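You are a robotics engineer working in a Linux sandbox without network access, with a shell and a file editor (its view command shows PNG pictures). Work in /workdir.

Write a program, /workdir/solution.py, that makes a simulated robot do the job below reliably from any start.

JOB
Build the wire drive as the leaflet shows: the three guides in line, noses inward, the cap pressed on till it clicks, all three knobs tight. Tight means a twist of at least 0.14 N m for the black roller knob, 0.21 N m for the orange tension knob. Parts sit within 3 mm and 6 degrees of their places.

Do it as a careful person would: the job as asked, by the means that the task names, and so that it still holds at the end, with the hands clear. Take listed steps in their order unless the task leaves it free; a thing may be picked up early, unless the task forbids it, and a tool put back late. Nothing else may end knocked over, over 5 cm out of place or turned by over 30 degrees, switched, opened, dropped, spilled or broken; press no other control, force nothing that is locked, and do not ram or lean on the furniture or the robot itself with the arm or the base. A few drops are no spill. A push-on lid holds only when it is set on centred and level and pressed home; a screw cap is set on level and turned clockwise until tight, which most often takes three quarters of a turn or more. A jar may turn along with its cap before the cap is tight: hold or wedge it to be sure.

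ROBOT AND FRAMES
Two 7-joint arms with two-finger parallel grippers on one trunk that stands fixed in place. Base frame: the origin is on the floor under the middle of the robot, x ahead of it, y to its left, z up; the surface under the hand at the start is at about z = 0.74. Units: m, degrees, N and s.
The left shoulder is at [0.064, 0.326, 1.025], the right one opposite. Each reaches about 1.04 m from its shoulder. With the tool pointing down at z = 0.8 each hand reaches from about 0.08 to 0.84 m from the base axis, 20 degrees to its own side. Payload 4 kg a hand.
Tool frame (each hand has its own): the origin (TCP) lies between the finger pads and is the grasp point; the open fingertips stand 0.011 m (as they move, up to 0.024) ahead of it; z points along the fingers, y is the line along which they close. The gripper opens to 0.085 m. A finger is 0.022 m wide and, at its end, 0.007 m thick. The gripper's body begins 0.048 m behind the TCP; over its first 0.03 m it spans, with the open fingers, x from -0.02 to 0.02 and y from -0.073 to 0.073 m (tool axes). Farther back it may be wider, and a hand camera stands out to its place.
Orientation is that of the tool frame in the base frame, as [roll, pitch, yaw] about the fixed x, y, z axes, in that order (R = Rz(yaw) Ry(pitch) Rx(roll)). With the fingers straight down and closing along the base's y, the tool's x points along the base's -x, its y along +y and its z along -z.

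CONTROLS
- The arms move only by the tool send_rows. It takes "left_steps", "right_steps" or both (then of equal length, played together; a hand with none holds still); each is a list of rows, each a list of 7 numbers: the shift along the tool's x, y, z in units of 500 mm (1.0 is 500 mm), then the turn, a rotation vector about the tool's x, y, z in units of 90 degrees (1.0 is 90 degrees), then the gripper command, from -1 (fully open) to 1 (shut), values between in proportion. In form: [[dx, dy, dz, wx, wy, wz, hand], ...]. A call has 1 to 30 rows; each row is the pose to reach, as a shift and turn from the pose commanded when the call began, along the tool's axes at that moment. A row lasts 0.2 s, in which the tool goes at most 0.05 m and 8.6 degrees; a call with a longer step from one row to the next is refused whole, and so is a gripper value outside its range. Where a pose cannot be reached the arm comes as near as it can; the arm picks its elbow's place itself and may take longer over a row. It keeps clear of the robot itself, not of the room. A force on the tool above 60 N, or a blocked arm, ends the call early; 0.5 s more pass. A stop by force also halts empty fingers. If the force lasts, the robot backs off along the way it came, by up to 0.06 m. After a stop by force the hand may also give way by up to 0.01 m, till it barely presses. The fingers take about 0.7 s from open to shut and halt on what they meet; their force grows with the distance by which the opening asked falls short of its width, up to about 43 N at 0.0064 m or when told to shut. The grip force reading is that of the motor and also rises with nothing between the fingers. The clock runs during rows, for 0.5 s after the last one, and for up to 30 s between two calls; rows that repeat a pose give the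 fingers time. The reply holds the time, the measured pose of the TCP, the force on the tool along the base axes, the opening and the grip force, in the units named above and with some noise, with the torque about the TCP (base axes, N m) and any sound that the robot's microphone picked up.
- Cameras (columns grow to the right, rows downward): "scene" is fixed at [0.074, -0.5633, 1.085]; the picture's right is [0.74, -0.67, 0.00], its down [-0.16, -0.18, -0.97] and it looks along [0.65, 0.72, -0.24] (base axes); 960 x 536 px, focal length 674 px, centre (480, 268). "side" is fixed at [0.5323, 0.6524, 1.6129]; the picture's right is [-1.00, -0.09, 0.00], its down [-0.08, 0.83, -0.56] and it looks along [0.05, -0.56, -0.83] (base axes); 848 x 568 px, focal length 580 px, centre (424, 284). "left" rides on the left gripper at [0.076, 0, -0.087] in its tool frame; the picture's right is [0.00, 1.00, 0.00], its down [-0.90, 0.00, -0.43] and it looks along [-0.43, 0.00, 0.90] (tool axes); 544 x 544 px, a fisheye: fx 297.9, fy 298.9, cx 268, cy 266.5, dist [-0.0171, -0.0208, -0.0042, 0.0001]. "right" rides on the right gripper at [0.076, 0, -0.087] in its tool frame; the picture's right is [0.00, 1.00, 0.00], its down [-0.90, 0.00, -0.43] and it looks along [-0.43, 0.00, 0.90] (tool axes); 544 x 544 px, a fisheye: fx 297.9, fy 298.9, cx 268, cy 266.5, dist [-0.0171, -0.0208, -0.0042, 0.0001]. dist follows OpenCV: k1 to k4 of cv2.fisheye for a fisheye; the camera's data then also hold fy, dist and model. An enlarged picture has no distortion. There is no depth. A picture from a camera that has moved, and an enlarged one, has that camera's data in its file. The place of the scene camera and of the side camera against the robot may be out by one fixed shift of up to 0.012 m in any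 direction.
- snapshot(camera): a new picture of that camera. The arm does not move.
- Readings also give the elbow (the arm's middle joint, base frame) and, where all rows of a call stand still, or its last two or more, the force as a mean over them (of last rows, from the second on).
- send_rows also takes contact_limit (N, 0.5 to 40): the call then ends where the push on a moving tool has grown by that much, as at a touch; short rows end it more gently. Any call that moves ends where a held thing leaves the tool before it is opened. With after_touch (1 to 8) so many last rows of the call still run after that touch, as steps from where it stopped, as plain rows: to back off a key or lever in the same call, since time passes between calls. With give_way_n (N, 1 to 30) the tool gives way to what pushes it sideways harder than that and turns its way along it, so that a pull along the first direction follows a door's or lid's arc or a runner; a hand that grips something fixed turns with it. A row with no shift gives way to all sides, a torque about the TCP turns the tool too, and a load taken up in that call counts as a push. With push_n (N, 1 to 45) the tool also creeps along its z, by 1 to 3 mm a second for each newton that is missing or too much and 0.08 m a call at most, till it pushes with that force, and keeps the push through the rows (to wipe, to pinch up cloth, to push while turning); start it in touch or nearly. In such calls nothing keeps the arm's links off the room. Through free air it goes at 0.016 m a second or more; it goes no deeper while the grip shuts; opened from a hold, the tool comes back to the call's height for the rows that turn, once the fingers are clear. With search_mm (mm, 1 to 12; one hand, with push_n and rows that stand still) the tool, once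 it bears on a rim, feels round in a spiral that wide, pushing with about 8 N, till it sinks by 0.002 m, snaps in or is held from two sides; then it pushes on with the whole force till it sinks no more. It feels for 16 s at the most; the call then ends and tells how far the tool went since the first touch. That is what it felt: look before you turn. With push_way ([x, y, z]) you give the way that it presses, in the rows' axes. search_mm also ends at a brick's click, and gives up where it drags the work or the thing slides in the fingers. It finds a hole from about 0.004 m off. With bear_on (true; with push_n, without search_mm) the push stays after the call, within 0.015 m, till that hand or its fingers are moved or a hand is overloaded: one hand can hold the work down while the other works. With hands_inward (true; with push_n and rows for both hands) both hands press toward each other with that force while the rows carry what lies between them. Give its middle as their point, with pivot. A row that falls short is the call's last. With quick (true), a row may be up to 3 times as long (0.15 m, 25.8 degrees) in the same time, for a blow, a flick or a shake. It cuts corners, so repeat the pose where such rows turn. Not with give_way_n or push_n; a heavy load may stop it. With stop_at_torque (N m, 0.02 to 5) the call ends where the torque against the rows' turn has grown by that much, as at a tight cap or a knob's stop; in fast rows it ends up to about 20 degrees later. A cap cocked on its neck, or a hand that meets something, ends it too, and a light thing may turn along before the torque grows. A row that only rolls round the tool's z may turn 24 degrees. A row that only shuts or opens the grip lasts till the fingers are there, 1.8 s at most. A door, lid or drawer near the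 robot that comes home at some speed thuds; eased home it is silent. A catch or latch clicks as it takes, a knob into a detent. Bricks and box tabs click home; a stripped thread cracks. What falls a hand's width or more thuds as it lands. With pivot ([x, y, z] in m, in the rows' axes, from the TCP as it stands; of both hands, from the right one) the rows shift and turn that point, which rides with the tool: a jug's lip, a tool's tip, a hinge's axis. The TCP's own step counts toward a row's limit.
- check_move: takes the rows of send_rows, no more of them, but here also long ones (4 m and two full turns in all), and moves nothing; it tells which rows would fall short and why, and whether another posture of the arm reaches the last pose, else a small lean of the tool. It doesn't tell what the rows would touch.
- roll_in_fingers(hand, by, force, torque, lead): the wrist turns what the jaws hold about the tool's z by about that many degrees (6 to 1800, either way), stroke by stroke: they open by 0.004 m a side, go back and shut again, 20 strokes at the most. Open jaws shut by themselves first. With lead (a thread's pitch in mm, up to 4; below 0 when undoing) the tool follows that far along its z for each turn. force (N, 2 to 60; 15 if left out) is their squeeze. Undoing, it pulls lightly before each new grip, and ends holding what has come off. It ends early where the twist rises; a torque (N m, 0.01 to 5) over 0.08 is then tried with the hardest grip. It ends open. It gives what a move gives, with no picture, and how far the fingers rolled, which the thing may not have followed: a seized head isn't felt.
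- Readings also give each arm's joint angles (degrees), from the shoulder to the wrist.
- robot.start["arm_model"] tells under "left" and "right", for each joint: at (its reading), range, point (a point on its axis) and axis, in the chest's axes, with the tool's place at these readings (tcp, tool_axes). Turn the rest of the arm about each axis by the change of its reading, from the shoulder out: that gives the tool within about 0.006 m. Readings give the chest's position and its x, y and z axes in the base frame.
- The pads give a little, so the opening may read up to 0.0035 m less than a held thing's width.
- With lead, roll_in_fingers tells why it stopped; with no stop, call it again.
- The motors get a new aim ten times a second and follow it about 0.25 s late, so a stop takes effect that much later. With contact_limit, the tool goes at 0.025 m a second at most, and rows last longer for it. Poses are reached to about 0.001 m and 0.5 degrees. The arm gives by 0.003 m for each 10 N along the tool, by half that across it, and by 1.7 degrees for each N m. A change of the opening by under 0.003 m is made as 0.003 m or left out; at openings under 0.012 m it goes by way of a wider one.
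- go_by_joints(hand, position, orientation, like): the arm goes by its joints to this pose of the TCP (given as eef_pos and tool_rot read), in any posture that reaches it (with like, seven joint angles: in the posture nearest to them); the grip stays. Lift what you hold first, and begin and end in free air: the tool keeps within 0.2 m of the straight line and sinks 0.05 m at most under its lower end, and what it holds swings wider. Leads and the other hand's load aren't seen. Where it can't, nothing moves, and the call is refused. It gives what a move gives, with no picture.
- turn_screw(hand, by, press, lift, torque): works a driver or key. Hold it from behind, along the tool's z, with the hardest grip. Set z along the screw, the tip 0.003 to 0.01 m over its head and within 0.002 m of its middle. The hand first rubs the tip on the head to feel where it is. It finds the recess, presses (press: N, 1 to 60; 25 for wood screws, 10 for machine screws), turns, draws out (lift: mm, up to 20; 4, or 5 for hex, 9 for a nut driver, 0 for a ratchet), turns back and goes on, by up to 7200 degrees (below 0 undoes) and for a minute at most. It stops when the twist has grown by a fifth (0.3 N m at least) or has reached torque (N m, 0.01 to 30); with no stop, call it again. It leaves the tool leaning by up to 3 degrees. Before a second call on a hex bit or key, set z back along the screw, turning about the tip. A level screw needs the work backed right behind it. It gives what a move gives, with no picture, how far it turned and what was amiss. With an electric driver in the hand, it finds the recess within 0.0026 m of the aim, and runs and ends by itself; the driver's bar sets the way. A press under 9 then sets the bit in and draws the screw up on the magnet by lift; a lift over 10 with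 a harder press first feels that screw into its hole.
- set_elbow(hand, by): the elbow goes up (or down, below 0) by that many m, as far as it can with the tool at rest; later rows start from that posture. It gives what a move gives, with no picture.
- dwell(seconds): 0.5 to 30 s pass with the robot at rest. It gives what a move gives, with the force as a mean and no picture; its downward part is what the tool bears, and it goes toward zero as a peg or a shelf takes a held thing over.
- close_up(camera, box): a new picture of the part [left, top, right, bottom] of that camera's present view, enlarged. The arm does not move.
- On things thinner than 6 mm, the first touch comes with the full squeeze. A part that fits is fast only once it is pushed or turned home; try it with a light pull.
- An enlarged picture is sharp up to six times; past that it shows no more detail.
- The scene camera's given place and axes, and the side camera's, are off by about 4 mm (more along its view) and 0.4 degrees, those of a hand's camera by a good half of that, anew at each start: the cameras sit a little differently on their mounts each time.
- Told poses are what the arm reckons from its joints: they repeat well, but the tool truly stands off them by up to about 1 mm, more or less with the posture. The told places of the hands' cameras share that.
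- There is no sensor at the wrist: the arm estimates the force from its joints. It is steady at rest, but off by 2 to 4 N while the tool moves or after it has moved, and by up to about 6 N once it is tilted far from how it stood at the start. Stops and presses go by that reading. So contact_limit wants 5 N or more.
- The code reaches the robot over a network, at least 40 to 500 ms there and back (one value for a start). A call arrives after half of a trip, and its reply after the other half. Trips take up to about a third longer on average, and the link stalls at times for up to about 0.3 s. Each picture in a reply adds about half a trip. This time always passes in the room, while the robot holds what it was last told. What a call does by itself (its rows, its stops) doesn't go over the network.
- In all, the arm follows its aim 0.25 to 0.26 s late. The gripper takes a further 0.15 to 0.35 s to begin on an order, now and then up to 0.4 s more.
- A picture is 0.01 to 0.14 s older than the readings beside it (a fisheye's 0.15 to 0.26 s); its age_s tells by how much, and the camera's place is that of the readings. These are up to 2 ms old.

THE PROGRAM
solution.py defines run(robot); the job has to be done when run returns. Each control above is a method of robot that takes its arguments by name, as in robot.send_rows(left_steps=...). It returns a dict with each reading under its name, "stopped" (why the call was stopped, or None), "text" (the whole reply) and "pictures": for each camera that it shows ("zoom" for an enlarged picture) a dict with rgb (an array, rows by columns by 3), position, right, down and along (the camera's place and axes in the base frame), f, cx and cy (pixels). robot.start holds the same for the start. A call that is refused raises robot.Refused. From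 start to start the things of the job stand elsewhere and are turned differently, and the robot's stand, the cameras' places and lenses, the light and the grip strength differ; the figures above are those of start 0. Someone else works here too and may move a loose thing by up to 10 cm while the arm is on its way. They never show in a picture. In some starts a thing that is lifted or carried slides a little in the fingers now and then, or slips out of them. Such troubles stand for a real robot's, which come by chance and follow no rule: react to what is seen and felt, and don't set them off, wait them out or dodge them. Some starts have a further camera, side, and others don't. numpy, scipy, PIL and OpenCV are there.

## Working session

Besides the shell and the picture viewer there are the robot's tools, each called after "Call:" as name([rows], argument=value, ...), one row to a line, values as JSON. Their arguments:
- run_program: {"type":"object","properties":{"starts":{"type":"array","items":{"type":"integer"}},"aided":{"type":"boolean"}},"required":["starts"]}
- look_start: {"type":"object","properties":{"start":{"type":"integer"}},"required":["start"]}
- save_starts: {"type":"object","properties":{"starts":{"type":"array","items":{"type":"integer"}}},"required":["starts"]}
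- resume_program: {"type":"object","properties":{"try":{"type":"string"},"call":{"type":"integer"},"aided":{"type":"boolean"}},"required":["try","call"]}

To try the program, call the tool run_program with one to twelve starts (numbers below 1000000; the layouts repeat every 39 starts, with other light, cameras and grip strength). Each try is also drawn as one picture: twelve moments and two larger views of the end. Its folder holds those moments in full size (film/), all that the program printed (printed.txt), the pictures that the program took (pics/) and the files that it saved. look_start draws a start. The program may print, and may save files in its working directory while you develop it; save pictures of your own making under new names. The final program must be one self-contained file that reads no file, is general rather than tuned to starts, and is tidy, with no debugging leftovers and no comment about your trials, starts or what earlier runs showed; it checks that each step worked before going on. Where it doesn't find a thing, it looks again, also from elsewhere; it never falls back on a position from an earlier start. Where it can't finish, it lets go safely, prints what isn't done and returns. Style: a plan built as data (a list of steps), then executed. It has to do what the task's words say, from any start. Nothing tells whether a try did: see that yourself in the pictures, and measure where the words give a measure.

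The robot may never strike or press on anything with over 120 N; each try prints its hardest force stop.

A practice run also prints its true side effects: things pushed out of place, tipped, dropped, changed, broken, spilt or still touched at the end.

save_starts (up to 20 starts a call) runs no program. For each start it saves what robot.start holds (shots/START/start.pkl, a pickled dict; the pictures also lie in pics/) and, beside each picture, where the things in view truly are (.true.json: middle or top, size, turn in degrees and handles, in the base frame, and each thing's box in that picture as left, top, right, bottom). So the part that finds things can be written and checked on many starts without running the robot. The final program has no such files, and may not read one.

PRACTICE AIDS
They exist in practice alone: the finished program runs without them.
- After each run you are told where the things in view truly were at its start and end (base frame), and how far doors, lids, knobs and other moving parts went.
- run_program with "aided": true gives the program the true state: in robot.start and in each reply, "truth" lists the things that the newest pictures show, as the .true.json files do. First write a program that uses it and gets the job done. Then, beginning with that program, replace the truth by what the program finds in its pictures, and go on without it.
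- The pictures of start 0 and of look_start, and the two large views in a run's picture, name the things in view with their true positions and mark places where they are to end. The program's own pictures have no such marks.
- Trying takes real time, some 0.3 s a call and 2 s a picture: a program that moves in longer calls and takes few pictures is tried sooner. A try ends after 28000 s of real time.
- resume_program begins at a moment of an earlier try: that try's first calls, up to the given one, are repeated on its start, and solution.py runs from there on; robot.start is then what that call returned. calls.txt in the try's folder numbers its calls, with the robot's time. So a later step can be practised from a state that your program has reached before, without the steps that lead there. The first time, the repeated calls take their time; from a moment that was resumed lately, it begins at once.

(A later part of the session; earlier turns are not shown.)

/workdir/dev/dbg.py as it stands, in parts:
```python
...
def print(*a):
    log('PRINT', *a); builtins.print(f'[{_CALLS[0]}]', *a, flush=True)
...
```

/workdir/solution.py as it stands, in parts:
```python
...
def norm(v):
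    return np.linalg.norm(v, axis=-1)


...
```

Call:
run_program(starts=[30,31,32,33,34,35,36,37,38,420,421,422], aided=false)

```text
start 30: the program ran to its end; ended at 1921 s after 811 calls; force stops 0; side effects: none; picture: runs/048_start30/film.png
truly, at the start (base frame, m): wire drive base middle [0.461, 0.031, 0.798], turned -176.0 degrees; brass pinion middle [0.469, 0.498, 0.745], turned -88.0 degrees; white centre guide middle [0.462, 0.43, 0.755], turned -168.0 degrees; black drive gear middle [0.378, 0.235, 0.751], turned 164.0 degrees; grooved feed roller middle [0.609, 0.05, 0.746], turned -48.0 degrees; geared pressure roller middle [0.677, 0.192, 0.751], turned 116.0 degrees; black drive gear middle [0.53, 0.235, 0.751], turned 19.0 degrees; grooved feed roller middle [0.503, 0.316, 0.746], turned 111.0 degrees; geared pressure roller middle [0.475, -0.204, 0.751], turned 66.0 degrees; blue inlet guide middle [0.415, -0.183, 0.756], turned -153.0 degrees; brass outlet guide middle [0.65, -0.029, 0.756], turned -114.0 degrees; red pressure bridge middle [0.635, -0.204, 0.75], turned 131.0 degrees; yellow shaft cap middle [0.389, 0.309, 0.748], turned -123.0 degrees; black roller knob middle [0.588, 0.512, 0.751], turned 139.0 degrees; black roller knob middle [0.373, 0.475, 0.751], turned 28.0 degrees; orange tension knob middle [0.533, -0.199, 0.757], turned 171.0 degrees
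truly, at the end (base frame, m): wire drive base middle [0.461, 0.031, 0.798], turned -176.0 degrees; brass pinion middle [0.459, 0.069, 0.823], turned -125.0 degrees; white centre guide middle [0.461, 0.033, 0.833], turned -177.0 degrees; black drive gear middle [0.49, 0.056, 0.829], turned 112.0 degrees; grooved feed roller middle [0.49, 0.055, 0.834], turned -34.0 degrees; geared pressure roller middle [0.433, 0.011, 0.829], turned 154.0 degrees; black drive gear middle [0.43, 0.052, 0.829], turned 4.0 degrees; grooved feed roller middle [0.43, 0.052, 0.834], turned 0.0 degrees; geared pressure roller middle [0.493, 0.015, 0.829], turned 31.0 degrees; blue inlet guide middle [0.523, 0.037, 0.834], turned -176.0 degrees; brass outlet guide middle [0.398, 0.03, 0.834], turned 4.0 degrees; red pressure bridge middle [0.463, -0.003, 0.851], turned -177.0 degrees; yellow shaft cap middle [0.459, 0.069, 0.836], turned -149.0 degrees; black roller knob middle [0.49, 0.055, 0.852], turned -86.0 degrees; black roller knob middle [0.43, 0.051, 0.852], turned 95.0 degrees; orange tension knob middle [0.465, -0.018, 0.866], turned -87.0 degrees
seat the brass pinion: the left hand was stopped in row 6 (left hand): the held thing left the tool; the commanded pose is now the measured one
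seat the black drive gear: the fingers did not close on it as they should
seat the grooved feed roller: the left hand was stopped in row 10 (left hand): the held thing left the tool; the commanded pose is now the measured one
seat the geared pressure roller: the left hand was stopped in row 6 (left hand): the held thing left the tool; the commanded pose is now the measured one
The wire drive is built.

start 31: the program ran to its end; ended at 1565 s after 780 calls; force stops 0; side effects: none; picture: runs/048_start31/film.png
truly, at the start (base frame, m): wire drive base middle [0.558, 0.086, 0.798], turned -174.0 degrees; brass pinion middle [0.572, 0.381, 0.745], turned 65.0 degrees; white centre guide middle [0.719, 0.109, 0.755], turned -49.0 degrees; black drive gear middle [0.458, 0.473, 0.751], turned -70.0 degrees; grooved feed roller middle [0.781, 0.336, 0.746], turned 16.0 degrees; geared pressure roller middle [0.458, -0.072, 0.751], turned -73.0 degrees; black drive gear middle [0.673, 0.327, 0.751], turned -70.0 degrees; grooved feed roller middle [0.439, 0.32, 0.746], turned 65.0 degrees; geared pressure roller middle [0.666, -0.092, 0.751], turned -180.0 degrees; blue inlet guide middle [0.572, -0.055, 0.756], turned 100.0 degrees; brass outlet guide middle [0.651, -0.305, 0.756], turned -164.0 degrees; red pressure bridge middle [0.75, 0.029, 0.75], turned 178.0 degrees; yellow shaft cap middle [0.718, 0.478, 0.748], turned 25.0 degrees; black roller knob middle [0.768, 0.396, 0.751], turned 52.0 degrees; black roller knob middle [0.725, 0.205, 0.751], turned 49.0 degrees; orange tension knob middle [0.785, -0.346, 0.757], turned 41.0 degrees
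truly, at the end (base frame, m): wire drive base middle [0.558, 0.086, 0.798], turned -174.0 degrees; brass pinion middle [0.553, 0.124, 0.823], turned 45.0 degrees; white centre guide middle [0.558, 0.088, 0.833], turned 7.0 degrees; black drive gear middle [0.525, 0.105, 0.829], turned 168.0 degrees; grooved feed roller middle [0.585, 0.111, 0.834], turned -8.0 degrees; geared pressure roller middle [0.589, 0.071, 0.829], turned -49.0 degrees; black drive gear middle [0.585, 0.111, 0.829], turned -111.0 degrees; grooved feed roller middle [0.525, 0.105, 0.834], turned 91.0 degrees; geared pressure roller middle [0.53, 0.065, 0.829], turned -119.0 degrees; blue inlet guide middle [0.619, 0.095, 0.834], turned -175.0 degrees; brass outlet guide middle [0.495, 0.082, 0.834], turned 6.0 degrees; red pressure bridge middle [0.561, 0.051, 0.851], turned -174.0 degrees; yellow shaft cap middle [0.554, 0.124, 0.836], turned -8.0 degrees; black roller knob middle [0.525, 0.105, 0.852], turned 141.0 degrees; black roller knob middle [0.585, 0.111, 0.852], turned 141.0 degrees; orange tension knob middle [0.563, 0.036, 0.866], turned 128.0 degrees
seat the black drive gear: the left hand was stopped in row 6 (left hand): the held thing left the tool; the commanded pose is now the measured one
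seat the black drive gear: it does not stand as it seemed to
seat the red pressure bridge: it has slid in the fingers
The wire drive is built.

start 32: the program ran to its end; ended at 1793 s after 886 calls; force stops 0; side effects: none; picture: runs/048_start32/film.png
truly, at the start (base frame, m): wire drive base middle [0.705, -0.038, 0.798], turned -88.0 degrees; brass pinion middle [0.484, 0.406, 0.745], turned -88.0 degrees; white centre guide middle [0.771, 0.339, 0.755], turned 62.0 degrees; black drive gear middle [0.768, 0.196, 0.751], turned 120.0 degrees; grooved feed roller middle [0.568, 0.505, 0.746], turned -153.0 degrees; geared pressure roller middle [0.585, -0.247, 0.751], turned 81.0 degrees; black drive gear middle [0.485, 0.136, 0.751], turned 100.0 degrees; grooved feed roller middle [0.737, 0.124, 0.746], turned -139.0 degrees; geared pressure roller middle [0.532, 0.01, 0.751], turned -91.0 degrees; blue inlet guide middle [0.653, 0.095, 0.756], turned -28.0 degrees; brass outlet guide middle [0.515, -0.057, 0.756], turned 78.0 degrees; red pressure bridge middle [0.7, -0.284, 0.75], turned 179.0 degrees; yellow shaft cap middle [0.468, 0.207, 0.748], turned 94.0 degrees; black roller knob middle [0.528, 0.322, 0.751], turned -67.0 degrees; black roller knob middle [0.613, 0.221, 0.751], turned 72.0 degrees; orange tension knob middle [0.578, -0.056, 0.757], turned 47.0 degrees
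truly, at the end (base frame, m): wire drive base middle [0.706, -0.04, 0.798], turned -90.0 degrees; brass pinion middle [0.668, -0.041, 0.823], turned 0.0 degrees; white centre guide middle [0.704, -0.04, 0.833], turned -89.0 degrees; black drive gear middle [0.685, -0.07, 0.829], turned 118.0 degrees; grooved feed roller middle [0.684, -0.01, 0.834], turned 156.0 degrees; geared pressure roller middle [0.724, -0.07, 0.829], turned 81.0 degrees; black drive gear middle [0.684, -0.01, 0.829], turned 0.0 degrees; grooved feed roller middle [0.684, -0.07, 0.834], turned -160.0 degrees; geared pressure roller middle [0.724, -0.01, 0.829], turned -65.0 degrees; blue inlet guide middle [0.704, 0.022, 0.834], turned -90.0 degrees; brass outlet guide middle [0.704, -0.103, 0.834], turned 90.0 degrees; red pressure bridge middle [0.741, -0.04, 0.851], turned -90.0 degrees; yellow shaft cap middle [0.668, -0.04, 0.836], turned 65.0 degrees; black roller knob middle [0.684, -0.07, 0.852], turned 1.0 degrees; black roller knob middle [0.684, -0.01, 0.852], turned 121.0 degrees; orange tension knob middle [0.756, -0.04, 0.866], turned 55.0 degrees
The wire drive is built.

start 33: the program ran to its end; ended at 1991 s after 962 calls; force stops 0; side effects: none; picture: runs/048_start33/film.png
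truly, at the start (base frame, m): wire drive base middle [0.489, 0.03, 0.798], turned -88.0 degrees; brass pinion middle [0.544, 0.415, 0.745], turned 130.0 degrees; white centre guide middle [0.659, 0.287, 0.755], turned -2.0 degrees; black drive gear middle [0.413, 0.319, 0.751], turned 162.0 degrees; grooved feed roller middle [0.708, 0.161, 0.746], turned 58.0 degrees; geared pressure roller middle [0.644, 0.123, 0.751], turned 85.0 degrees; black drive gear middle [0.635, 0.226, 0.751], turned 169.0 degrees; grooved feed roller middle [0.449, 0.18, 0.746], turned 89.0 degrees; geared pressure roller middle [0.665, -0.23, 0.751], turned -178.0 degrees; blue inlet guide middle [0.647, -0.107, 0.756], turned 66.0 degrees; brass outlet guide middle [0.671, -0.013, 0.756], turned -144.0 degrees; red pressure bridge middle [0.421, -0.361, 0.75], turned 128.0 degrees; yellow shaft cap middle [0.382, 0.193, 0.748], turned 77.0 degrees; black roller knob middle [0.574, 0.33, 0.751], turned -146.0 degrees; black roller knob middle [0.439, 0.46, 0.751], turned 147.0 degrees; orange tension knob middle [0.467, -0.233, 0.757], turned 77.0 degrees
truly, at the end (base frame, m): wire drive base middle [0.489, 0.03, 0.798], turned -88.0 degrees; brass pinion middle [0.45, 0.029, 0.823], turned 53.0 degrees; white centre guide middle [0.487, 0.03, 0.833], turned -89.0 degrees; black drive gear middle [0.467, -0.001, 0.829], turned -178.0 degrees; grooved feed roller middle [0.466, 0.06, 0.834], turned 50.0 degrees; geared pressure roller middle [0.505, 0.061, 0.829], turned 20.0 degrees; black drive gear middle [0.466, 0.06, 0.829], turned 146.0 degrees; grooved feed roller middle [0.467, -0.001, 0.834], turned 42.0 degrees; geared pressure roller middle [0.508, 0.001, 0.829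], turned -131.0 degrees; blue inlet guide middle [0.485, 0.093, 0.834], turned -88.0 degrees; brass outlet guide middle [0.488, -0.033, 0.834], turned 92.0 degrees; red pressure bridge middle [0.524, 0.031, 0.851], turned -88.0 degrees; yellow shaft cap middle [0.451, 0.029, 0.836], turned 59.0 degrees; black roller knob middle [0.466, 0.059, 0.852], turned -5.0 degrees; black roller knob middle [0.467, -0.001, 0.852], turned -133.0 degrees; orange tension knob middle [0.538, 0.032, 0.866], turned 110.0 degrees
seat the black drive gear: the left hand was stopped in row 4 (left hand): the held thing left the tool; the commanded pose is now the measured one
seat the black roller knob: the fingers did not close on it as they should
seat the geared pressure roller: the left hand was stopped in row 5 (left hand): the held thing left the tool; the commanded pose is now the measured one
seat the geared pressure roller: the right hand was stopped in row 4 (right hand): the held thing left the tool; the commanded pose is now the measured one
seat the blue inlet guide: it does not stand as it seemed to
seat the brass outlet guide: the right hand was stopped in row 6 (right hand): the held thing left the tool; the commanded pose is now the measured one
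seat the brass outlet guide: the right hand was stopped in row 5 (right hand): the held thing left the tool; the commanded pose is now the measured one
The wire drive is built.

start 34: the program ran to its end; ended at 1519 s after 812 calls; force stops 0; side effects: none; picture: runs/048_start34/film.png
truly, at the start (base frame, m): wire drive base middle [0.672, 0.05, 0.798], turned -90.0 degrees; brass pinion middle [0.478, 0.021, 0.745], turned -121.0 degrees; white centre guide middle [0.819, 0.271, 0.755], turned 17.0 degrees; black drive gear middle [0.606, 0.237, 0.751], turned -170.0 degrees; grooved feed roller middle [0.484, 0.158, 0.746], turned -99.0 degrees; geared pressure roller middle [0.494, -0.299, 0.751], turned -14.0 degrees; black drive gear middle [0.704, 0.189, 0.751], turned -54.0 degrees; grooved feed roller middle [0.515, 0.089, 0.746], turned 119.0 degrees; geared pressure roller middle [0.842, 0.091, 0.751], turned 37.0 degrees; blue inlet guide middle [0.513, -0.03, 0.756], turned -134.0 degrees; brass outlet guide middle [0.559, -0.075, 0.756], turned 89.0 degrees; red pressure bridge middle [0.665, -0.184, 0.75], turned -158.0 degrees; yellow shaft cap middle [0.732, 0.321, 0.748], turned 157.0 degrees; black roller knob middle [0.686, 0.378, 0.751], turned -178.0 degrees; black roller knob middle [0.536, 0.43, 0.751], turned -65.0 degrees; orange tension knob middle [0.801, -0.106, 0.757], turned -150.0 degrees
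truly, at the end (base frame, m): wire drive base middle [0.672, 0.051, 0.798], turned -90.0 degrees; brass pinion middle [0.634, 0.05, 0.823], turned -142.0 degrees; white centre guide middle [0.67, 0.05, 0.833], turned -92.0 degrees; black drive gear middle [0.65, 0.021, 0.829], turned 172.0 degrees; grooved feed roller middle [0.65, 0.021, 0.834], turned -59.0 degrees; geared pressure roller middle [0.69, 0.081, 0.829], turned 34.0 degrees; black drive gear middle [0.65, 0.08, 0.829], turned -63.0 degrees; grooved feed roller middle [0.649, 0.08, 0.834], turned 155.0 degrees; geared pressure roller middle [0.69, 0.021, 0.829], turned 36.0 degrees; blue inlet guide middle [0.669, 0.113, 0.834], turned -89.0 degrees; brass outlet guide middle [0.67, -0.012, 0.834], turned 90.0 degrees; red pressure bridge middle [0.707, 0.051, 0.851], turned -90.0 degrees; yellow shaft cap middle [0.634, 0.05, 0.837], turned 127.0 degrees; black roller knob middle [0.65, 0.08, 0.852], turned 136.0 degrees; black roller knob middle [0.65, 0.02, 0.852], turned 50.0 degrees; orange tension knob middle [0.722, 0.051, 0.866], turned -154.0 degrees
seat the black drive gear: the left hand was stopped in row 5 (left hand): the held thing left the tool; the commanded pose is now the measured one
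The wire drive is built.

start 35: the program ran to its end; ended at 1596 s after 653 calls; force stops 0; side effects: none; picture: runs/048_start35/film.png
truly, at the start (base frame, m): wire drive base middle [0.536, 0.09, 0.798], turned 87.0 degrees; brass pinion middle [0.416, 0.258, 0.745], turned -1.0 degrees; white centre guide middle [0.539, 0.506, 0.755], turned 95.0 degrees; black drive gear middle [0.664, 0.075, 0.751], turned -7.0 degrees; grooved feed roller middle [0.332, 0.478, 0.746], turned 80.0 degrees; geared pressure roller middle [0.54, -0.057, 0.751], turned -124.0 degrees; black drive gear middle [0.335, 0.183, 0.751], turned 168.0 degrees; grooved feed roller middle [0.48, 0.308, 0.746], turned -33.0 degrees; geared pressure roller middle [0.328, 0.081, 0.751], turned 178.0 degrees; blue inlet guide middle [0.503, -0.123, 0.756], turned 145.0 degrees; brass outlet guide middle [0.533, -0.218, 0.756], turned -2.0 degrees; red pressure bridge middle [0.788, -0.101, 0.75], turned -17.0 degrees; yellow shaft cap middle [0.559, 0.313, 0.748], turned 74.0 degrees; black roller knob middle [0.458, 0.612, 0.751], turned 146.0 degrees; black roller knob middle [0.391, 0.505, 0.751], turned 28.0 degrees; orange tension knob middle [0.377, -0.138, 0.757], turned 26.0 degrees
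truly, at the end (base frame, m): wire drive base middle [0.535, 0.09, 0.798], turned 87.0 degrees; brass pinion middle [0.574, 0.088, 0.823], turned -3.0 degrees; white centre guide middle [0.537, 0.091, 0.833], turned 88.0 degrees; black drive gear middle [0.556, 0.059, 0.829], turned 42.0 degrees; grooved feed roller middle [0.559, 0.119, 0.834], turned -33.0 degrees; geared pressure roller middle [0.516, 0.061, 0.829], turned 158.0 degrees; black drive gear middle [0.559, 0.119, 0.829], turned -139.0 degrees; grooved feed roller middle [0.556, 0.059, 0.834], turned -16.0 degrees; geared pressure roller middle [0.52, 0.121, 0.829], turned 141.0 degrees; blue inlet guide middle [0.534, 0.028, 0.834], turned 87.0 degrees; brass outlet guide middle [0.541, 0.152, 0.834], turned -93.0 degrees; red pressure bridge middle [0.502, 0.092, 0.851], turned 87.0 degrees; yellow shaft cap middle [0.574, 0.088, 0.837], turned 52.0 degrees; black roller knob middle [0.556, 0.059, 0.852], turned -91.0 degrees; black roller knob middle [0.559, 0.119, 0.852], turned 88.0 degrees; orange tension knob middle [0.486, 0.093, 0.866], turned -156.0 degrees
The wire drive is built.

start 36: the program ran to its end; ended at 1518 s after 742 calls; force stops 0; side effects: none; picture: runs/048_start36/film.png
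truly, at the start (base frame, m): wire drive base middle [0.646, -0.099, 0.798], turned -17.0 degrees; brass pinion middle [0.443, 0.097, 0.745], turned 103.0 degrees; white centre guide middle [0.424, 0.321, 0.755], turned 51.0 degrees; black drive gear middle [0.633, 0.244, 0.751], turned 171.0 degrees; grooved feed roller middle [0.72, 0.161, 0.746], turned -92.0 degrees; geared pressure roller middle [0.778, -0.335, 0.751], turned -73.0 degrees; black drive gear middle [0.654, 0.368, 0.751], turned -15.0 degrees; grooved feed roller middle [0.498, 0.165, 0.746], turned 0.0 degrees; geared pressure roller middle [0.705, -0.374, 0.751], turned -108.0 degrees; blue inlet guide middle [0.488, -0.401, 0.756], turned -66.0 degrees; brass outlet guide middle [0.524, 0.065, 0.756], turned -168.0 degrees; red pressure bridge middle [0.614, 0.112, 0.75], turned 64.0 degrees; yellow shaft cap middle [0.475, -0.005, 0.748], turned 18.0 degrees; black roller knob middle [0.463, 0.415, 0.751], turned -107.0 degrees; black roller knob middle [0.738, 0.081, 0.751], turned 84.0 degrees; orange tension knob middle [0.499, -0.061, 0.757], turned 120.0 degrees
truly, at the end (base frame, m): wire drive base middle [0.646, -0.099, 0.798], turned -17.0 degrees; brass pinion middle [0.635, -0.136, 0.823], turned 73.0 degrees; white centre guide middle [0.645, -0.102, 0.833], turned -15.0 degrees; black drive gear middle [0.611, -0.112, 0.829], turned 154.0 degrees; grooved feed roller middle [0.667, -0.129, 0.834], turned -119.0 degrees; geared pressure roller middle [0.68, -0.091, 0.829], turned -64.0 degrees; black drive gear middle [0.668, -0.129, 0.829], turned -89.0 degrees; grooved feed roller middle [0.61, -0.112, 0.834], turned 4.0 degrees; geared pressure roller middle [0.622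, -0.074, 0.829], turned -134.0 degrees; blue inlet guide middle [0.585, -0.084, 0.834], turned -17.0 degrees; brass outlet guide middle [0.705, -0.12, 0.834], turned 163.0 degrees; red pressure bridge middle [0.655, -0.067, 0.851], turned -17.0 degrees; yellow shaft cap middle [0.635, -0.136, 0.836], turned 1.0 degrees; black roller knob middle [0.611, -0.112, 0.852], turned -104.0 degrees; black roller knob middle [0.668, -0.129, 0.852], turned -106.0 degrees; orange tension knob middle [0.66, -0.052, 0.866], turned -109.0 degrees
seat the black roller knob: it does not stand as it seemed to
The wire drive is built.

start 37: the program ran to its end; ended at 1441 s after 730 calls; force stops 0; side effects: none; picture: runs/048_start37/film.png
truly, at the start (base frame, m): wire drive base middle [0.61, -0.045, 0.798], turned -94.0 degrees; brass pinion middle [0.684, 0.205, 0.745], turned 156.0 degrees; white centre guide middle [0.473, 0.168, 0.755], turned 145.0 degrees; black drive gear middle [0.646, 0.1, 0.751], turned 166.0 degrees; grooved feed roller middle [0.452, -0.105, 0.746], turned -163.0 degrees; geared pressure roller middle [0.727, -0.021, 0.751], turned -121.0 degrees; black drive gear middle [0.458, 0.093, 0.751], turned 27.0 degrees; grooved feed roller middle [0.619, 0.252, 0.746], turned -28.0 degrees; geared pressure roller middle [0.644, -0.228, 0.751], turned -134.0 degrees; blue inlet guide middle [0.581, -0.249, 0.756], turned 135.0 degrees; brass outlet guide middle [0.799, -0.328, 0.756], turned -93.0 degrees; red pressure bridge middle [0.647, -0.324, 0.75], turned 88.0 degrees; yellow shaft cap middle [0.441, -0.02, 0.748], turned 114.0 degrees; black roller knob middle [0.772, 0.251, 0.751], turned 132.0 degrees; black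 roller knob middle [0.559, 0.14, 0.751], turned -69.0 degrees; orange tension knob middle [0.416, -0.237, 0.757], turned -23.0 degrees
truly, at the end (base frame, m): wire drive base middle [0.609, -0.045, 0.798], turned -94.0 degrees; brass pinion middle [0.571, -0.043, 0.823], turned 164.0 degrees; white centre guide middle [0.607, -0.044, 0.833], turned 88.0 degrees; black drive gear middle [0.585, -0.074, 0.829], turned 153.0 degrees; grooved feed roller middle [0.585, -0.074, 0.834], turned 173.0 degrees; geared pressure roller middle [0.625, -0.076, 0.829], turned -121.0 degrees; black drive gear middle [0.589, -0.013, 0.829], turned -39.0 degrees; grooved feed roller middle [0.589, -0.013, 0.834], turned -41.0 degrees; geared pressure roller middle [0.629, -0.016, 0.829], turned -130.0 degrees; blue inlet guide middle [0.611, 0.018, 0.834], turned -94.0 degrees; brass outlet guide middle [0.603, -0.107, 0.834], turned 86.0 degrees; red pressure bridge middle [0.643, -0.047, 0.851], turned -94.0 degrees; yellow shaft cap middle [0.571, -0.042, 0.837], turned 121.0 degrees; black roller knob middle [0.585, -0.073, 0.852], turned -109.0 degrees; black roller knob middle [0.589, -0.013, 0.852], turned 86.0 degrees; orange tension knob middle [0.659, -0.048, 0.866], turned 104.0 degrees
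The wire drive is built.

start 38: the program ran to its end; ended at 1469 s after 685 calls; force stops 0; side effects: none; picture: runs/048_start38/film.png
truly, at the start (base frame, m): wire drive base middle [0.694, 0.155, 0.798], turned 174.0 degrees; brass pinion middle [0.557, 0.172, 0.745], turned -173.0 degrees; white centre guide middle [0.764, 0.378, 0.755], turned 117.0 degrees; black drive gear middle [0.763, 0.554, 0.751], turned 126.0 degrees; grooved feed roller middle [0.78, 0.273, 0.746], turned 174.0 degrees; geared pressure roller middle [0.497, 0.112, 0.751], turned 124.0 degrees; black drive gear middle [0.606, 0.3, 0.751], turned 1.0 degrees; grooved feed roller middle [0.494, 0.347, 0.746], turned 79.0 degrees; geared pressure roller middle [0.602, 0.017, 0.751], turned 6.0 degrees; blue inlet guide middle [0.704, -0.03, 0.756], turned 133.0 degrees; brass outlet guide middle [0.727, -0.18, 0.756], turned 22.0 degrees; red pressure bridge middle [0.528, -0.147, 0.75], turned -171.0 degrees; yellow shaft cap middle [0.454, 0.253, 0.748], turned -67.0 degrees; black roller knob middle [0.621, 0.537, 0.751], turned -49.0 degrees; black roller knob middle [0.487, 0.431, 0.751], turned -176.0 degrees; orange tension knob middle [0.435, -0.196, 0.757], turned -13.0 degrees
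truly, at the end (base frame, m): wire drive base middle [0.694, 0.155, 0.798], turned 174.0 degrees; brass pinion middle [0.699, 0.193, 0.823], turned -173.0 degrees; white centre guide middle [0.695, 0.157, 0.833], turned 173.0 degrees; black drive gear middle [0.667, 0.181, 0.829], turned 102.0 degrees; grooved feed roller middle [0.667, 0.18, 0.834], turned 98.0 degrees; geared pressure roller middle [0.663, 0.14, 0.829], turned 122.0 degrees; black drive gear middle [0.727, 0.174, 0.829], turned 3.0 degrees; grooved feed roller middle [0.727, 0.174, 0.834], turned 93.0 degrees; geared pressure roller middle [0.723, 0.134, 0.829], turned 30.0 degrees; blue inlet guide middle [0.757, 0.151, 0.834], turned 174.0 degrees; brass outlet guide middle [0.632, 0.164, 0.834], turned -6.0 degrees; red pressure bridge middle [0.691, 0.121, 0.851], turned 174.0 degrees; yellow shaft cap middle [0.698, 0.194, 0.837], turned -72.0 degrees; black roller knob middle [0.727, 0.174, 0.852], turned -8.0 degrees; black roller knob middle [0.667, 0.18, 0.852], turned -96.0 degrees; orange tension knob middle [0.689, 0.106, 0.866], turned 46.0 degrees
The wire drive is built.

start 420: the program ran to its end; ended at 1485 s after 682 calls; force stops 0; side effects: none; picture: runs/048_start420/film.png
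truly, at the start (base frame, m): wire drive base middle [0.461, 0.031, 0.798], turned -176.0 degrees; brass pinion middle [0.469, 0.498, 0.745], turned -88.0 degrees; white centre guide middle [0.461, 0.43, 0.755], turned -168.0 degrees; black drive gear middle [0.378, 0.235, 0.751], turned 164.0 degrees; grooved feed roller middle [0.609, 0.051, 0.746], turned -48.0 degrees; geared pressure roller middle [0.677, 0.192, 0.751], turned 116.0 degrees; black drive gear middle [0.53, 0.235, 0.751], turned 19.0 degrees; grooved feed roller middle [0.503, 0.316, 0.746], turned 111.0 degrees; geared pressure roller middle [0.475, -0.203, 0.751], turned 66.0 degrees; blue inlet guide middle [0.415, -0.183, 0.756], turned -153.0 degrees; brass outlet guide middle [0.65, -0.029, 0.756], turned -114.0 degrees; red pressure bridge middle [0.635, -0.204, 0.75], turned 131.0 degrees; yellow shaft cap middle [0.389, 0.309, 0.748], turned -123.0 degrees; black roller knob middle [0.588, 0.513, 0.751], turned 139.0 degrees; black roller knob middle [0.373, 0.475, 0.751], turned 28.0 degrees; orange tension knob middle [0.533, -0.199, 0.757], turned 171.0 degrees
truly, at the end (base frame, m): wire drive base middle [0.461, 0.031, 0.798], turned -176.0 degrees; brass pinion middle [0.459, 0.07, 0.823], turned -137.0 degrees; white centre guide middle [0.461, 0.034, 0.833], turned -176.0 degrees; black drive gear middle [0.43, 0.052, 0.829], turned 130.0 degrees; grooved feed roller middle [0.49, 0.056, 0.834], turned -35.0 degrees; geared pressure roller middle [0.433, 0.012, 0.829], turned 68.0 degrees; black drive gear middle [0.49, 0.056, 0.829], turned -95.0 degrees; grooved feed roller middle [0.43, 0.052, 0.834], turned 55.0 degrees; geared pressure roller middle [0.493, 0.016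, 0.829], turned 49.0 degrees; blue inlet guide middle [0.523, 0.039, 0.834], turned -176.0 degrees; brass outlet guide middle [0.399, 0.029, 0.834], turned 4.0 degrees; red pressure bridge middle [0.463, -0.003, 0.851], turned -176.0 degrees; yellow shaft cap middle [0.459, 0.07, 0.836], turned -157.0 degrees; black roller knob middle [0.49, 0.056, 0.852], turned -170.0 degrees; black roller knob middle [0.43, 0.052, 0.852], turned 93.0 degrees; orange tension knob middle [0.465, -0.018, 0.866], turned -88.0 degrees
seat the yellow shaft cap: the fingers did not close on it as they should
The wire drive is built.

start 421: the program ran to its end; ended at 1406 s after 690 calls; force stops 0; side effects: none; picture: runs/048_start421/film.png
truly, at the start (base frame, m): wire drive base middle [0.558, 0.086, 0.798], turned -174.0 degrees; brass pinion middle [0.572, 0.381, 0.745], turned 65.0 degrees; white centre guide middle [0.719, 0.109, 0.755], turned -49.0 degrees; black drive gear middle [0.458, 0.473, 0.751], turned -70.0 degrees; grooved feed roller middle [0.781, 0.336, 0.746], turned 16.0 degrees; geared pressure roller middle [0.458, -0.072, 0.751], turned -73.0 degrees; black drive gear middle [0.673, 0.327, 0.751], turned -70.0 degrees; grooved feed roller middle [0.439, 0.32, 0.746], turned 65.0 degrees; geared pressure roller middle [0.666, -0.092, 0.751], turned -180.0 degrees; blue inlet guide middle [0.572, -0.055, 0.756], turned 100.0 degrees; brass outlet guide middle [0.651, -0.305, 0.756], turned -164.0 degrees; red pressure bridge middle [0.75, 0.029, 0.75], turned 178.0 degrees; yellow shaft cap middle [0.718, 0.478, 0.748], turned 25.0 degrees; black roller knob middle [0.768, 0.396, 0.751], turned 52.0 degrees; black roller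 knob middle [0.725, 0.205, 0.751], turned 49.0 degrees; orange tension knob middle [0.785, -0.346, 0.757], turned 41.0 degrees
truly, at the end (base frame, m): wire drive base middle [0.558, 0.086, 0.798], turned -174.0 degrees; brass pinion middle [0.553, 0.124, 0.823], turned 32.0 degrees; white centre guide middle [0.557, 0.088, 0.833], turned 8.0 degrees; black drive gear middle [0.526, 0.105, 0.829], turned -111.0 degrees; grooved feed roller middle [0.526, 0.105, 0.834], turned -48.0 degrees; geared pressure roller middle [0.59, 0.072, 0.829], turned -57.0 degrees; black drive gear middle [0.585, 0.112, 0.829], turned -111.0 degrees; grooved feed roller middle [0.585, 0.111, 0.834], turned 61.0 degrees; geared pressure roller middle [0.529, 0.066, 0.829], turned -119.0 degrees; blue inlet guide middle [0.619, 0.095, 0.834], turned -173.0 degrees; brass outlet guide middle [0.495, 0.082, 0.834], turned 7.0 degrees; red pressure bridge middle [0.561, 0.052, 0.851], turned -174.0 degrees; yellow shaft cap middle [0.553, 0.124, 0.836], turned -18.0 degrees; black roller knob middle [0.525, 0.105, 0.852], turned 144.0 degrees; black roller knob middle [0.585, 0.112, 0.852], turned 143.0 degrees; orange tension knob middle [0.563, 0.037, 0.866], turned 132.0 degrees
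seat the brass pinion: it does not stand as it seemed to
The wire drive is built.

start 422: the program ran to its end; ended at 1985 s after 944 calls; force stops 0; side effects: none; picture: runs/048_start422/film.png
truly, at the start (base frame, m): wire drive base middle [0.705, -0.038, 0.798], turned -88.0 degrees; brass pinion middle [0.483, 0.406, 0.745], turned -88.0 degrees; white centre guide middle [0.771, 0.339, 0.755], turned 62.0 degrees; black drive gear middle [0.768, 0.197, 0.751], turned 120.0 degrees; grooved feed roller middle [0.568, 0.505, 0.746], turned -153.0 degrees; geared pressure roller middle [0.585, -0.247, 0.751], turned 81.0 degrees; black drive gear middle [0.485, 0.136, 0.751], turned 100.0 degrees; grooved feed roller middle [0.737, 0.124, 0.746], turned -139.0 degrees; geared pressure roller middle [0.532, 0.01, 0.751], turned -91.0 degrees; blue inlet guide middle [0.653, 0.095, 0.756], turned -28.0 degrees; brass outlet guide middle [0.515, -0.057, 0.756], turned 78.0 degrees; red pressure bridge middle [0.7, -0.284, 0.75], turned 179.0 degrees; yellow shaft cap middle [0.468, 0.208, 0.748], turned 94.0 degrees; black roller knob middle [0.528, 0.322, 0.751], turned -67.0 degrees; black roller knob middle [0.613, 0.221, 0.751], turned 72.0 degrees; orange tension knob middle [0.578, -0.056, 0.757], turned 47.0 degrees
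truly, at the end (base frame, m): wire drive base middle [0.705, -0.038, 0.798], turned -88.0 degrees; brass pinion middle [0.667, -0.039, 0.823], turned 2.0 degrees; white centre guide middle [0.702, -0.038, 0.833], turned -89.0 degrees; black drive gear middle [0.683, -0.069, 0.829], turned 119.0 degrees; grooved feed roller middle [0.682, -0.008, 0.834], turned 148.0 degrees; geared pressure roller middle [0.723, -0.067, 0.829], turned 74.0 degrees; black drive gear middle [0.681, -0.009, 0.829], turned -6.0 degrees; grooved feed roller middle [0.683, -0.069, 0.834], turned -106.0 degrees; geared pressure roller middle [0.721, -0.007, 0.829], turned -52.0 degrees; blue inlet guide middle [0.701, 0.024, 0.834], turned -88.0 degrees; brass outlet guide middle [0.705, -0.1, 0.834], turned 92.0 degrees; red pressure bridge middle [0.739, -0.037, 0.851], turned -89.0 degrees; yellow shaft cap middle [0.667, -0.039, 0.837], turned 65.0 degrees; black roller knob middle [0.683, -0.069, 0.852], turned -47.0 degrees; black roller knob middle [0.681, -0.009, 0.852], turned 121.0 degrees; orange tension knob middle [0.754, -0.036, 0.866], turned 71.0 degrees
seat the grooved feed roller: it has slid in the fingers
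seat the black roller knob: it does not stand as it seemed to
The wire drive is built.
```

```bash
cd /workdir && cat dev/judge.py | head -60; ls runs/048_start30; cat runs/048_start30/printed.txt | head -30; tail -5 runs/048_start30/calls.txt
```

```text
"""Prints the notable log lines of a run."""
import sys,glob,re
for d in sorted(glob.glob(f'/workdir/runs/{sys.argv[1]}_start*'), key=lambda d:int(d.split('start')[1])):
    L=open(d+'/log.txt').read().split('\n')
    print('==',d.split('_')[-1], L[-2][:60])
    for l in L:
        if re.search(sys.argv[2] if len(sys.argv)>2 else 'PRINT|LOST|RESCUE',l) and 'is built' not in l: print('  ',l[:170])
calls.txt
film
film.png
pics
printed.txt
solution.py
seat the brass pinion: the left hand was stopped in row 6 (left hand): the held thing left the tool; the commanded pose is now the measured one
seat the black drive gear: the fingers did not close on it as they should
seat the grooved feed roller: the left hand was stopped in row 10 (left hand): the held thing left the tool; the commanded pose is now the measured one
seat the geared pressure roller: the left hand was stopped in row 6 (left hand): the held thing left the tool; the commanded pose is now the measured one
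The wire drive is built.
807 1912.4 s send_rows
808 1914.1 s send_rows
809 1918.2 s send_rows
810 1919.3 s send_rows
811 1920.4 s send_rows
```

View /workdir/runs/048_start33/film.png

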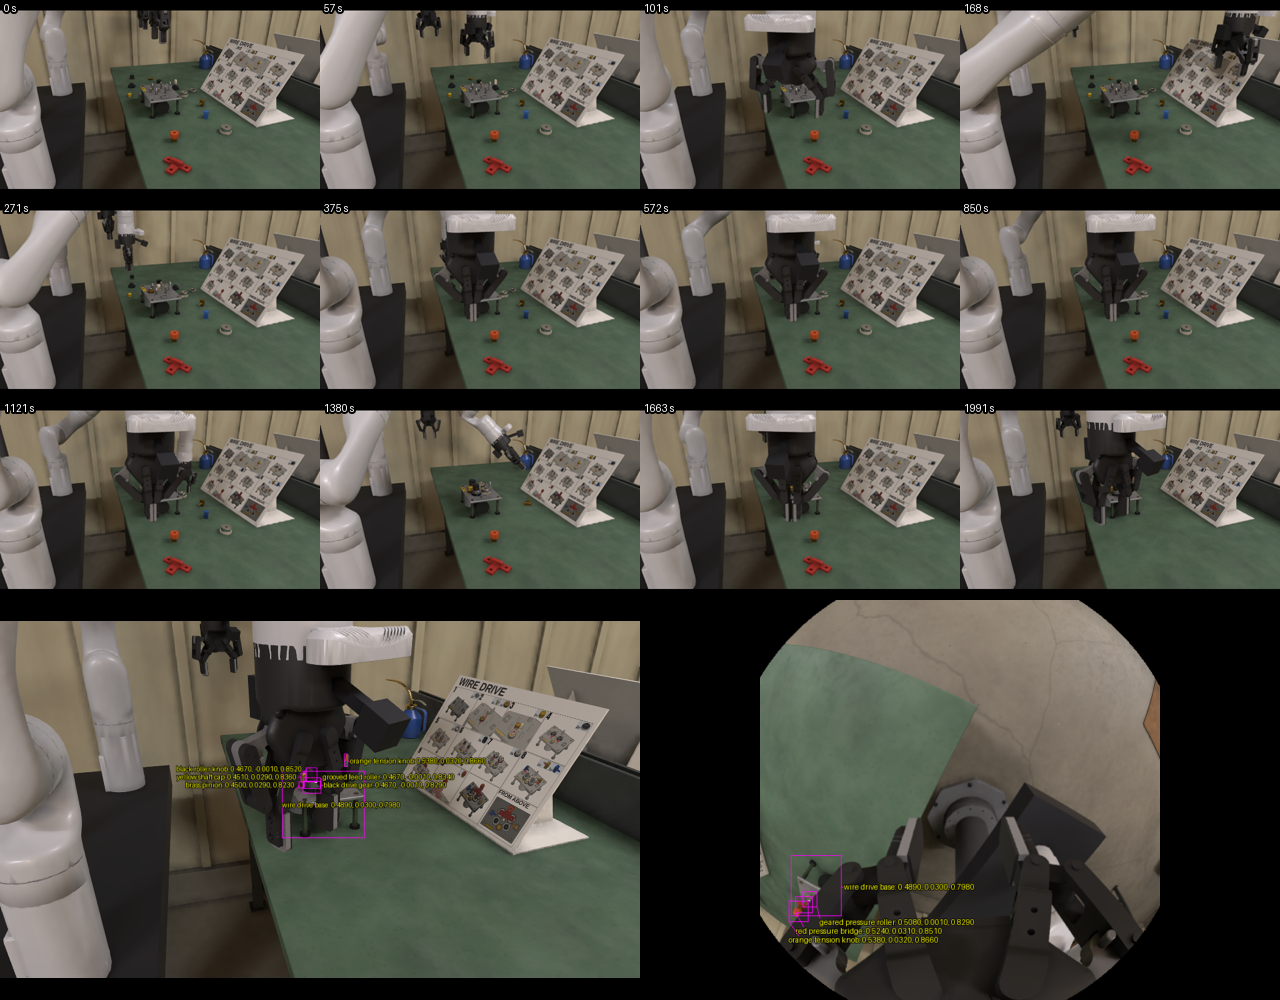

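```bash
cd /workdir && grep -n "PLACES\b" src/c_parts.py | head; grep -n -A24 "^Place = \|^class Place" src/c_parts.py | head -70
cat > dev/ends048.py <<'EOF'
import numpy as np
# order: base, pinion, centre, gear, feed, press, gear, feed, press, inlet, outlet, bridge, cap, knob, knob, orange  (mm, deg)
E = {
30:"461 31 798 -176;459 69 823;461 33 833 -177;490 56 829;490 55 834;433 11 829;430 52 829;430 52 834;493 15 829;523 37 834 -176;398 30 834 4;463 -3 851 -177;459 69 836;490 55 852;430 51 852;465 -18 866",
31:"558 86 798 -174;553 124 823;558 88 833 7;525 105 829;585 111 834;589 71 829;585 111 829;525 105 834;530 65 829;619 95 834 -175;495 82 834 6;561 51 851 -174;554 124 836;525 105 852;585 111 852;563 36 866",
32:"706 -40 798 -90;668 -41 823;704 -40 833 -89;685 -70 829;684 -10 834;724 -70 829;684 -10 829;684 -70 834;724 -10 829;704 22 834 -90;704 -103 834 90;741 -40 851 -90;668 -40 836;684 -70 852;684 -10 852;756 -40 866",
33:"489 30 798 -88;450 29 823;487 30 833 -89;467 -1 829;466 60 834;505 61 829;466 60 829;467 -1 834;508 1 829;485 93 834 -88;488 -33 834 92;524 31 851 -88;451 29 836;466 59 852;467 -1 852;538 32 866",
34:"672 51 798 -90;634 50 823;670 50 833 -92;650 21 829;650 21 834;690 81 829;650 80 829;649 80 834;690 21 829;669 113 834 -89;670 -12 834 90;707 51 851 -90;634 50 837;650 80 852;650 20 852;722 51 866",
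35:"535 90 798 87;574 88 823;537 91 833 88;556 59 829;559 119 834;516 61 829;559 119 829;556 59 834;520 121 829;534 28 834 87;541 152 834 -93;502 92 851 87;574 88 837;556 59 852;559 119 852;486 93 866",
36:"646 -99 798 -17;635 -136 823;645 -102 833 -15;611 -112 829;667 -129 834;680 -91 829;668 -129 829;610 -112 834;622 -74 829;585 -84 834 -17;705 -120 834 163;655 -67 851 -17;635 -136 836;611 -112 852;668 -129 852;660 -52 866",
37:"609 -45 798 -94;571 -43 823;607 -44 833 88;585 -74 829;585 -74 834;625 -76 829;589 -13 829;589 -13 834;629 -16 829;611 18 834 -94;603 -107 834 86;643 -47 851 -94;571 -42 837;585 -73 852;589 -13 852;659 -48 866",
38:"694 155 798 174;699 193 823;695 157 833 173;667 181 829;667 180 834;663 140 829;727 174 829;727 174 834;723 134 829;757 151 834 174;632 164 834 -6;691 121 851 174;698 194 837;727 174 852;667 180 852;689 106 866",
420:"461 31 798 -176;459 70 823;461 34 833 -176;430 52 829;490 56 834;433 12 829;490 56 829;430 52 834;493 16 829;523 39 834 -176;399 29 834 4;463 -3 851 -176;459 70 836;490 56 852;430 52 852;465 -18 866",
421:"558 86 798 -174;553 124 823;557 88 833 8;526 105 829;526 105 834;590 72 829;585 112 829;585 111 834;529 66 829;619 95 834 -173;495 82 834 7;561 52 851 -174;553 124 836;525 105 852;585 112 852;563 37 866",
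422:"705 -38 798 -88;667 -39 823;702 -38 833 -89;683 -69 829;682 -8 834;723 -67 829;681 -9 829;683 -69 834;721 -7 829;701 24 834 -88;705 -100 834 92;739 -37 851 -89;667 -39 837;683 -69 852;681 -9 852;754 -36 866"}
R={}
for s,t in E.items():
    P=[[float(v) for v in e.split()] for e in t.split(';')]
    b=P[0]; a=np.radians(b[3]); M=np.array([[np.cos(a),np.sin(a)],[-np.sin(a),np.cos(a)]])
    L=np.array([[*(M@(np.array(p[:2])-b[:2])),p[2]] for p in P[1:]])
    for i,j in ((2,5),(3,6),(4,7),(12,13)):
        if L[i,0]>L[j,0]: L[[i,j]]=L[[j,i]]
    w=lambda x,f:(x+f/2)%f-f/2
    R[s]=(L,[w(P[2][3]-b[3],180),w(P[9][3]-b[3],360),w(P[10][3]-b[3]-180,360),w(P[11][3]-b[3],360)])
med=np.median([r[0] for r in R.values()],0); print(med.round(1))
for s,(L,a) in R.items(): print(s,'worst offset mm',np.linalg.norm(L-med,axis=1).max().round(1),'angles',a)
EOF
python dev/ends048.py; cmp solution.py runs/048_start30/solution.py && echo same
```

```text
180:PLACES = [place for action, place in PLAN if action == "seat"]
181:KINDS = list(dict.fromkeys(place.kind for place in PLACES))
148:class Place:
149-    kind: Kind
150-    seat: np.ndarray  # in the base's frame
151-    entry: float  # how far over the seat the part meets its post or socket
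152-    rest: float = 0.0  # how far over the seat it stays till it is pressed or screwed home
153-    tight: float = 0.0  # the twist (N m) at which a knob is tight
154-    covers: "Place" = None  # a part that cannot be set right any more once this one is on
155-
156-
157-ON_MOTOR = Place(PINION, shift(0, -36, 0), 20)
158-IN_MIDDLE = Place(CENTRE_GUIDE, shift(0, 0, 0), 14)
159-OVER_PINION = Place(CAP, shift(0, -36, 10), 10, 1.5)
160-GEARS = [Place(DRIVE_GEAR, shift(x, -20, 0), 29.5) for x in (-30, 30)]
161-FEEDS = [Place(FEED_ROLLER, shift(x, -20, 10), 19.5) for x in (-30, 30)]
162-KNOBS = [Place(ROLLER_KNOB, shift(x, -20, 22.5), 7, 6, 0.14) for x in (-30, 30)]
163-PRESSERS = [Place(PRESSURE_ROLLER, shift(x, 20, 0), 31.5) for x in (-30, 30)]
164-AT_INLET = Place(INLET_GUIDE, shift(-72, 0, 0), 8.5)
165-AT_OUTLET = Place(OUTLET_GUIDE, shift(72, 0, 0) @ turn(z=180), 8.5)
166-OVER_PRESSERS = Place(BRIDGE, shift(0, 20, 22.5), 16, covers=IN_MIDDLE)
167-OVER_BRIDGE = Place(TENSION_KNOB, shift(0, 52, 30.5), 8, 6, 0.21)
168-
169-PLAN = [
170-    ("seat", ON_MOTOR), ("seat", IN_MIDDLE),
171-    ("seat", OVER_PINION), ("press", OVER_PINION),
172-    ("seat", GEARS[0]), ("seat", GEARS[1]),
[[ 2.00e-01 -3.83e+01  8.23e+02]
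 [-1.00e-01 -2.00e+00  8.33e+02]
 [-2.99e+01 -2.25e+01  8.29e+02]
 [-3.06e+01 -2.21e+01  8.34e+02]
 [-3.03e+01  1.77e+01  8.29e+02]
 [ 3.00e+01 -2.24e+01  8.29e+02]
 [ 3.00e+01 -2.24e+01  8.34e+02]
 [ 2.99e+01  1.80e+01  8.29e+02]
 [-6.22e+01 -2.50e+00  8.34e+02]
 [ 6.28e+01 -2.50e+00  8.34e+02]
 [ 2.00e-01  3.41e+01  8.51e+02]
 [ 0.00e+00 -3.82e+01  8.36e+02]
 [-2.98e+01 -2.23e+01  8.52e+02]
 [ 3.01e+01 -2.23e+01  8.52e+02]
 [-2.00e-01  4.92e+01  8.66e+02]]
30 worst offset mm 0.9 angles [-1.0, 0.0, 0.0, -1.0]
31 worst offset mm 1.2 angles [1.0, -1.0, 0.0, 0.0]
32 worst offset mm 1.4 angles [1.0, 0.0, 0.0, 0.0]
33 worst offset mm 1.1 angles [-1.0, 0.0, 0.0, 0.0]
34 worst offset mm 1.8 angles [-2.0, 1.0, 0.0, 0.0]
35 worst offset mm 1.4 angles [1.0, 0.0, 0.0, 0.0]
36 worst offset mm 1.3 angles [2.0, 0.0, 0.0, 0.0]
37 worst offset mm 1.1 angles [2.0, 0.0, 0.0, 0.0]
38 worst offset mm 1.4 angles [-1.0, 0.0, 0.0, 0.0]
420 worst offset mm 1.2 angles [0.0, 0.0, 0.0, 0.0]
421 worst offset mm 1.5 angles [2.0, 1.0, 1.0, 0.0]
422 worst offset mm 1.1 angles [-1.0, 0.0, 0.0, -1.0]
same
```

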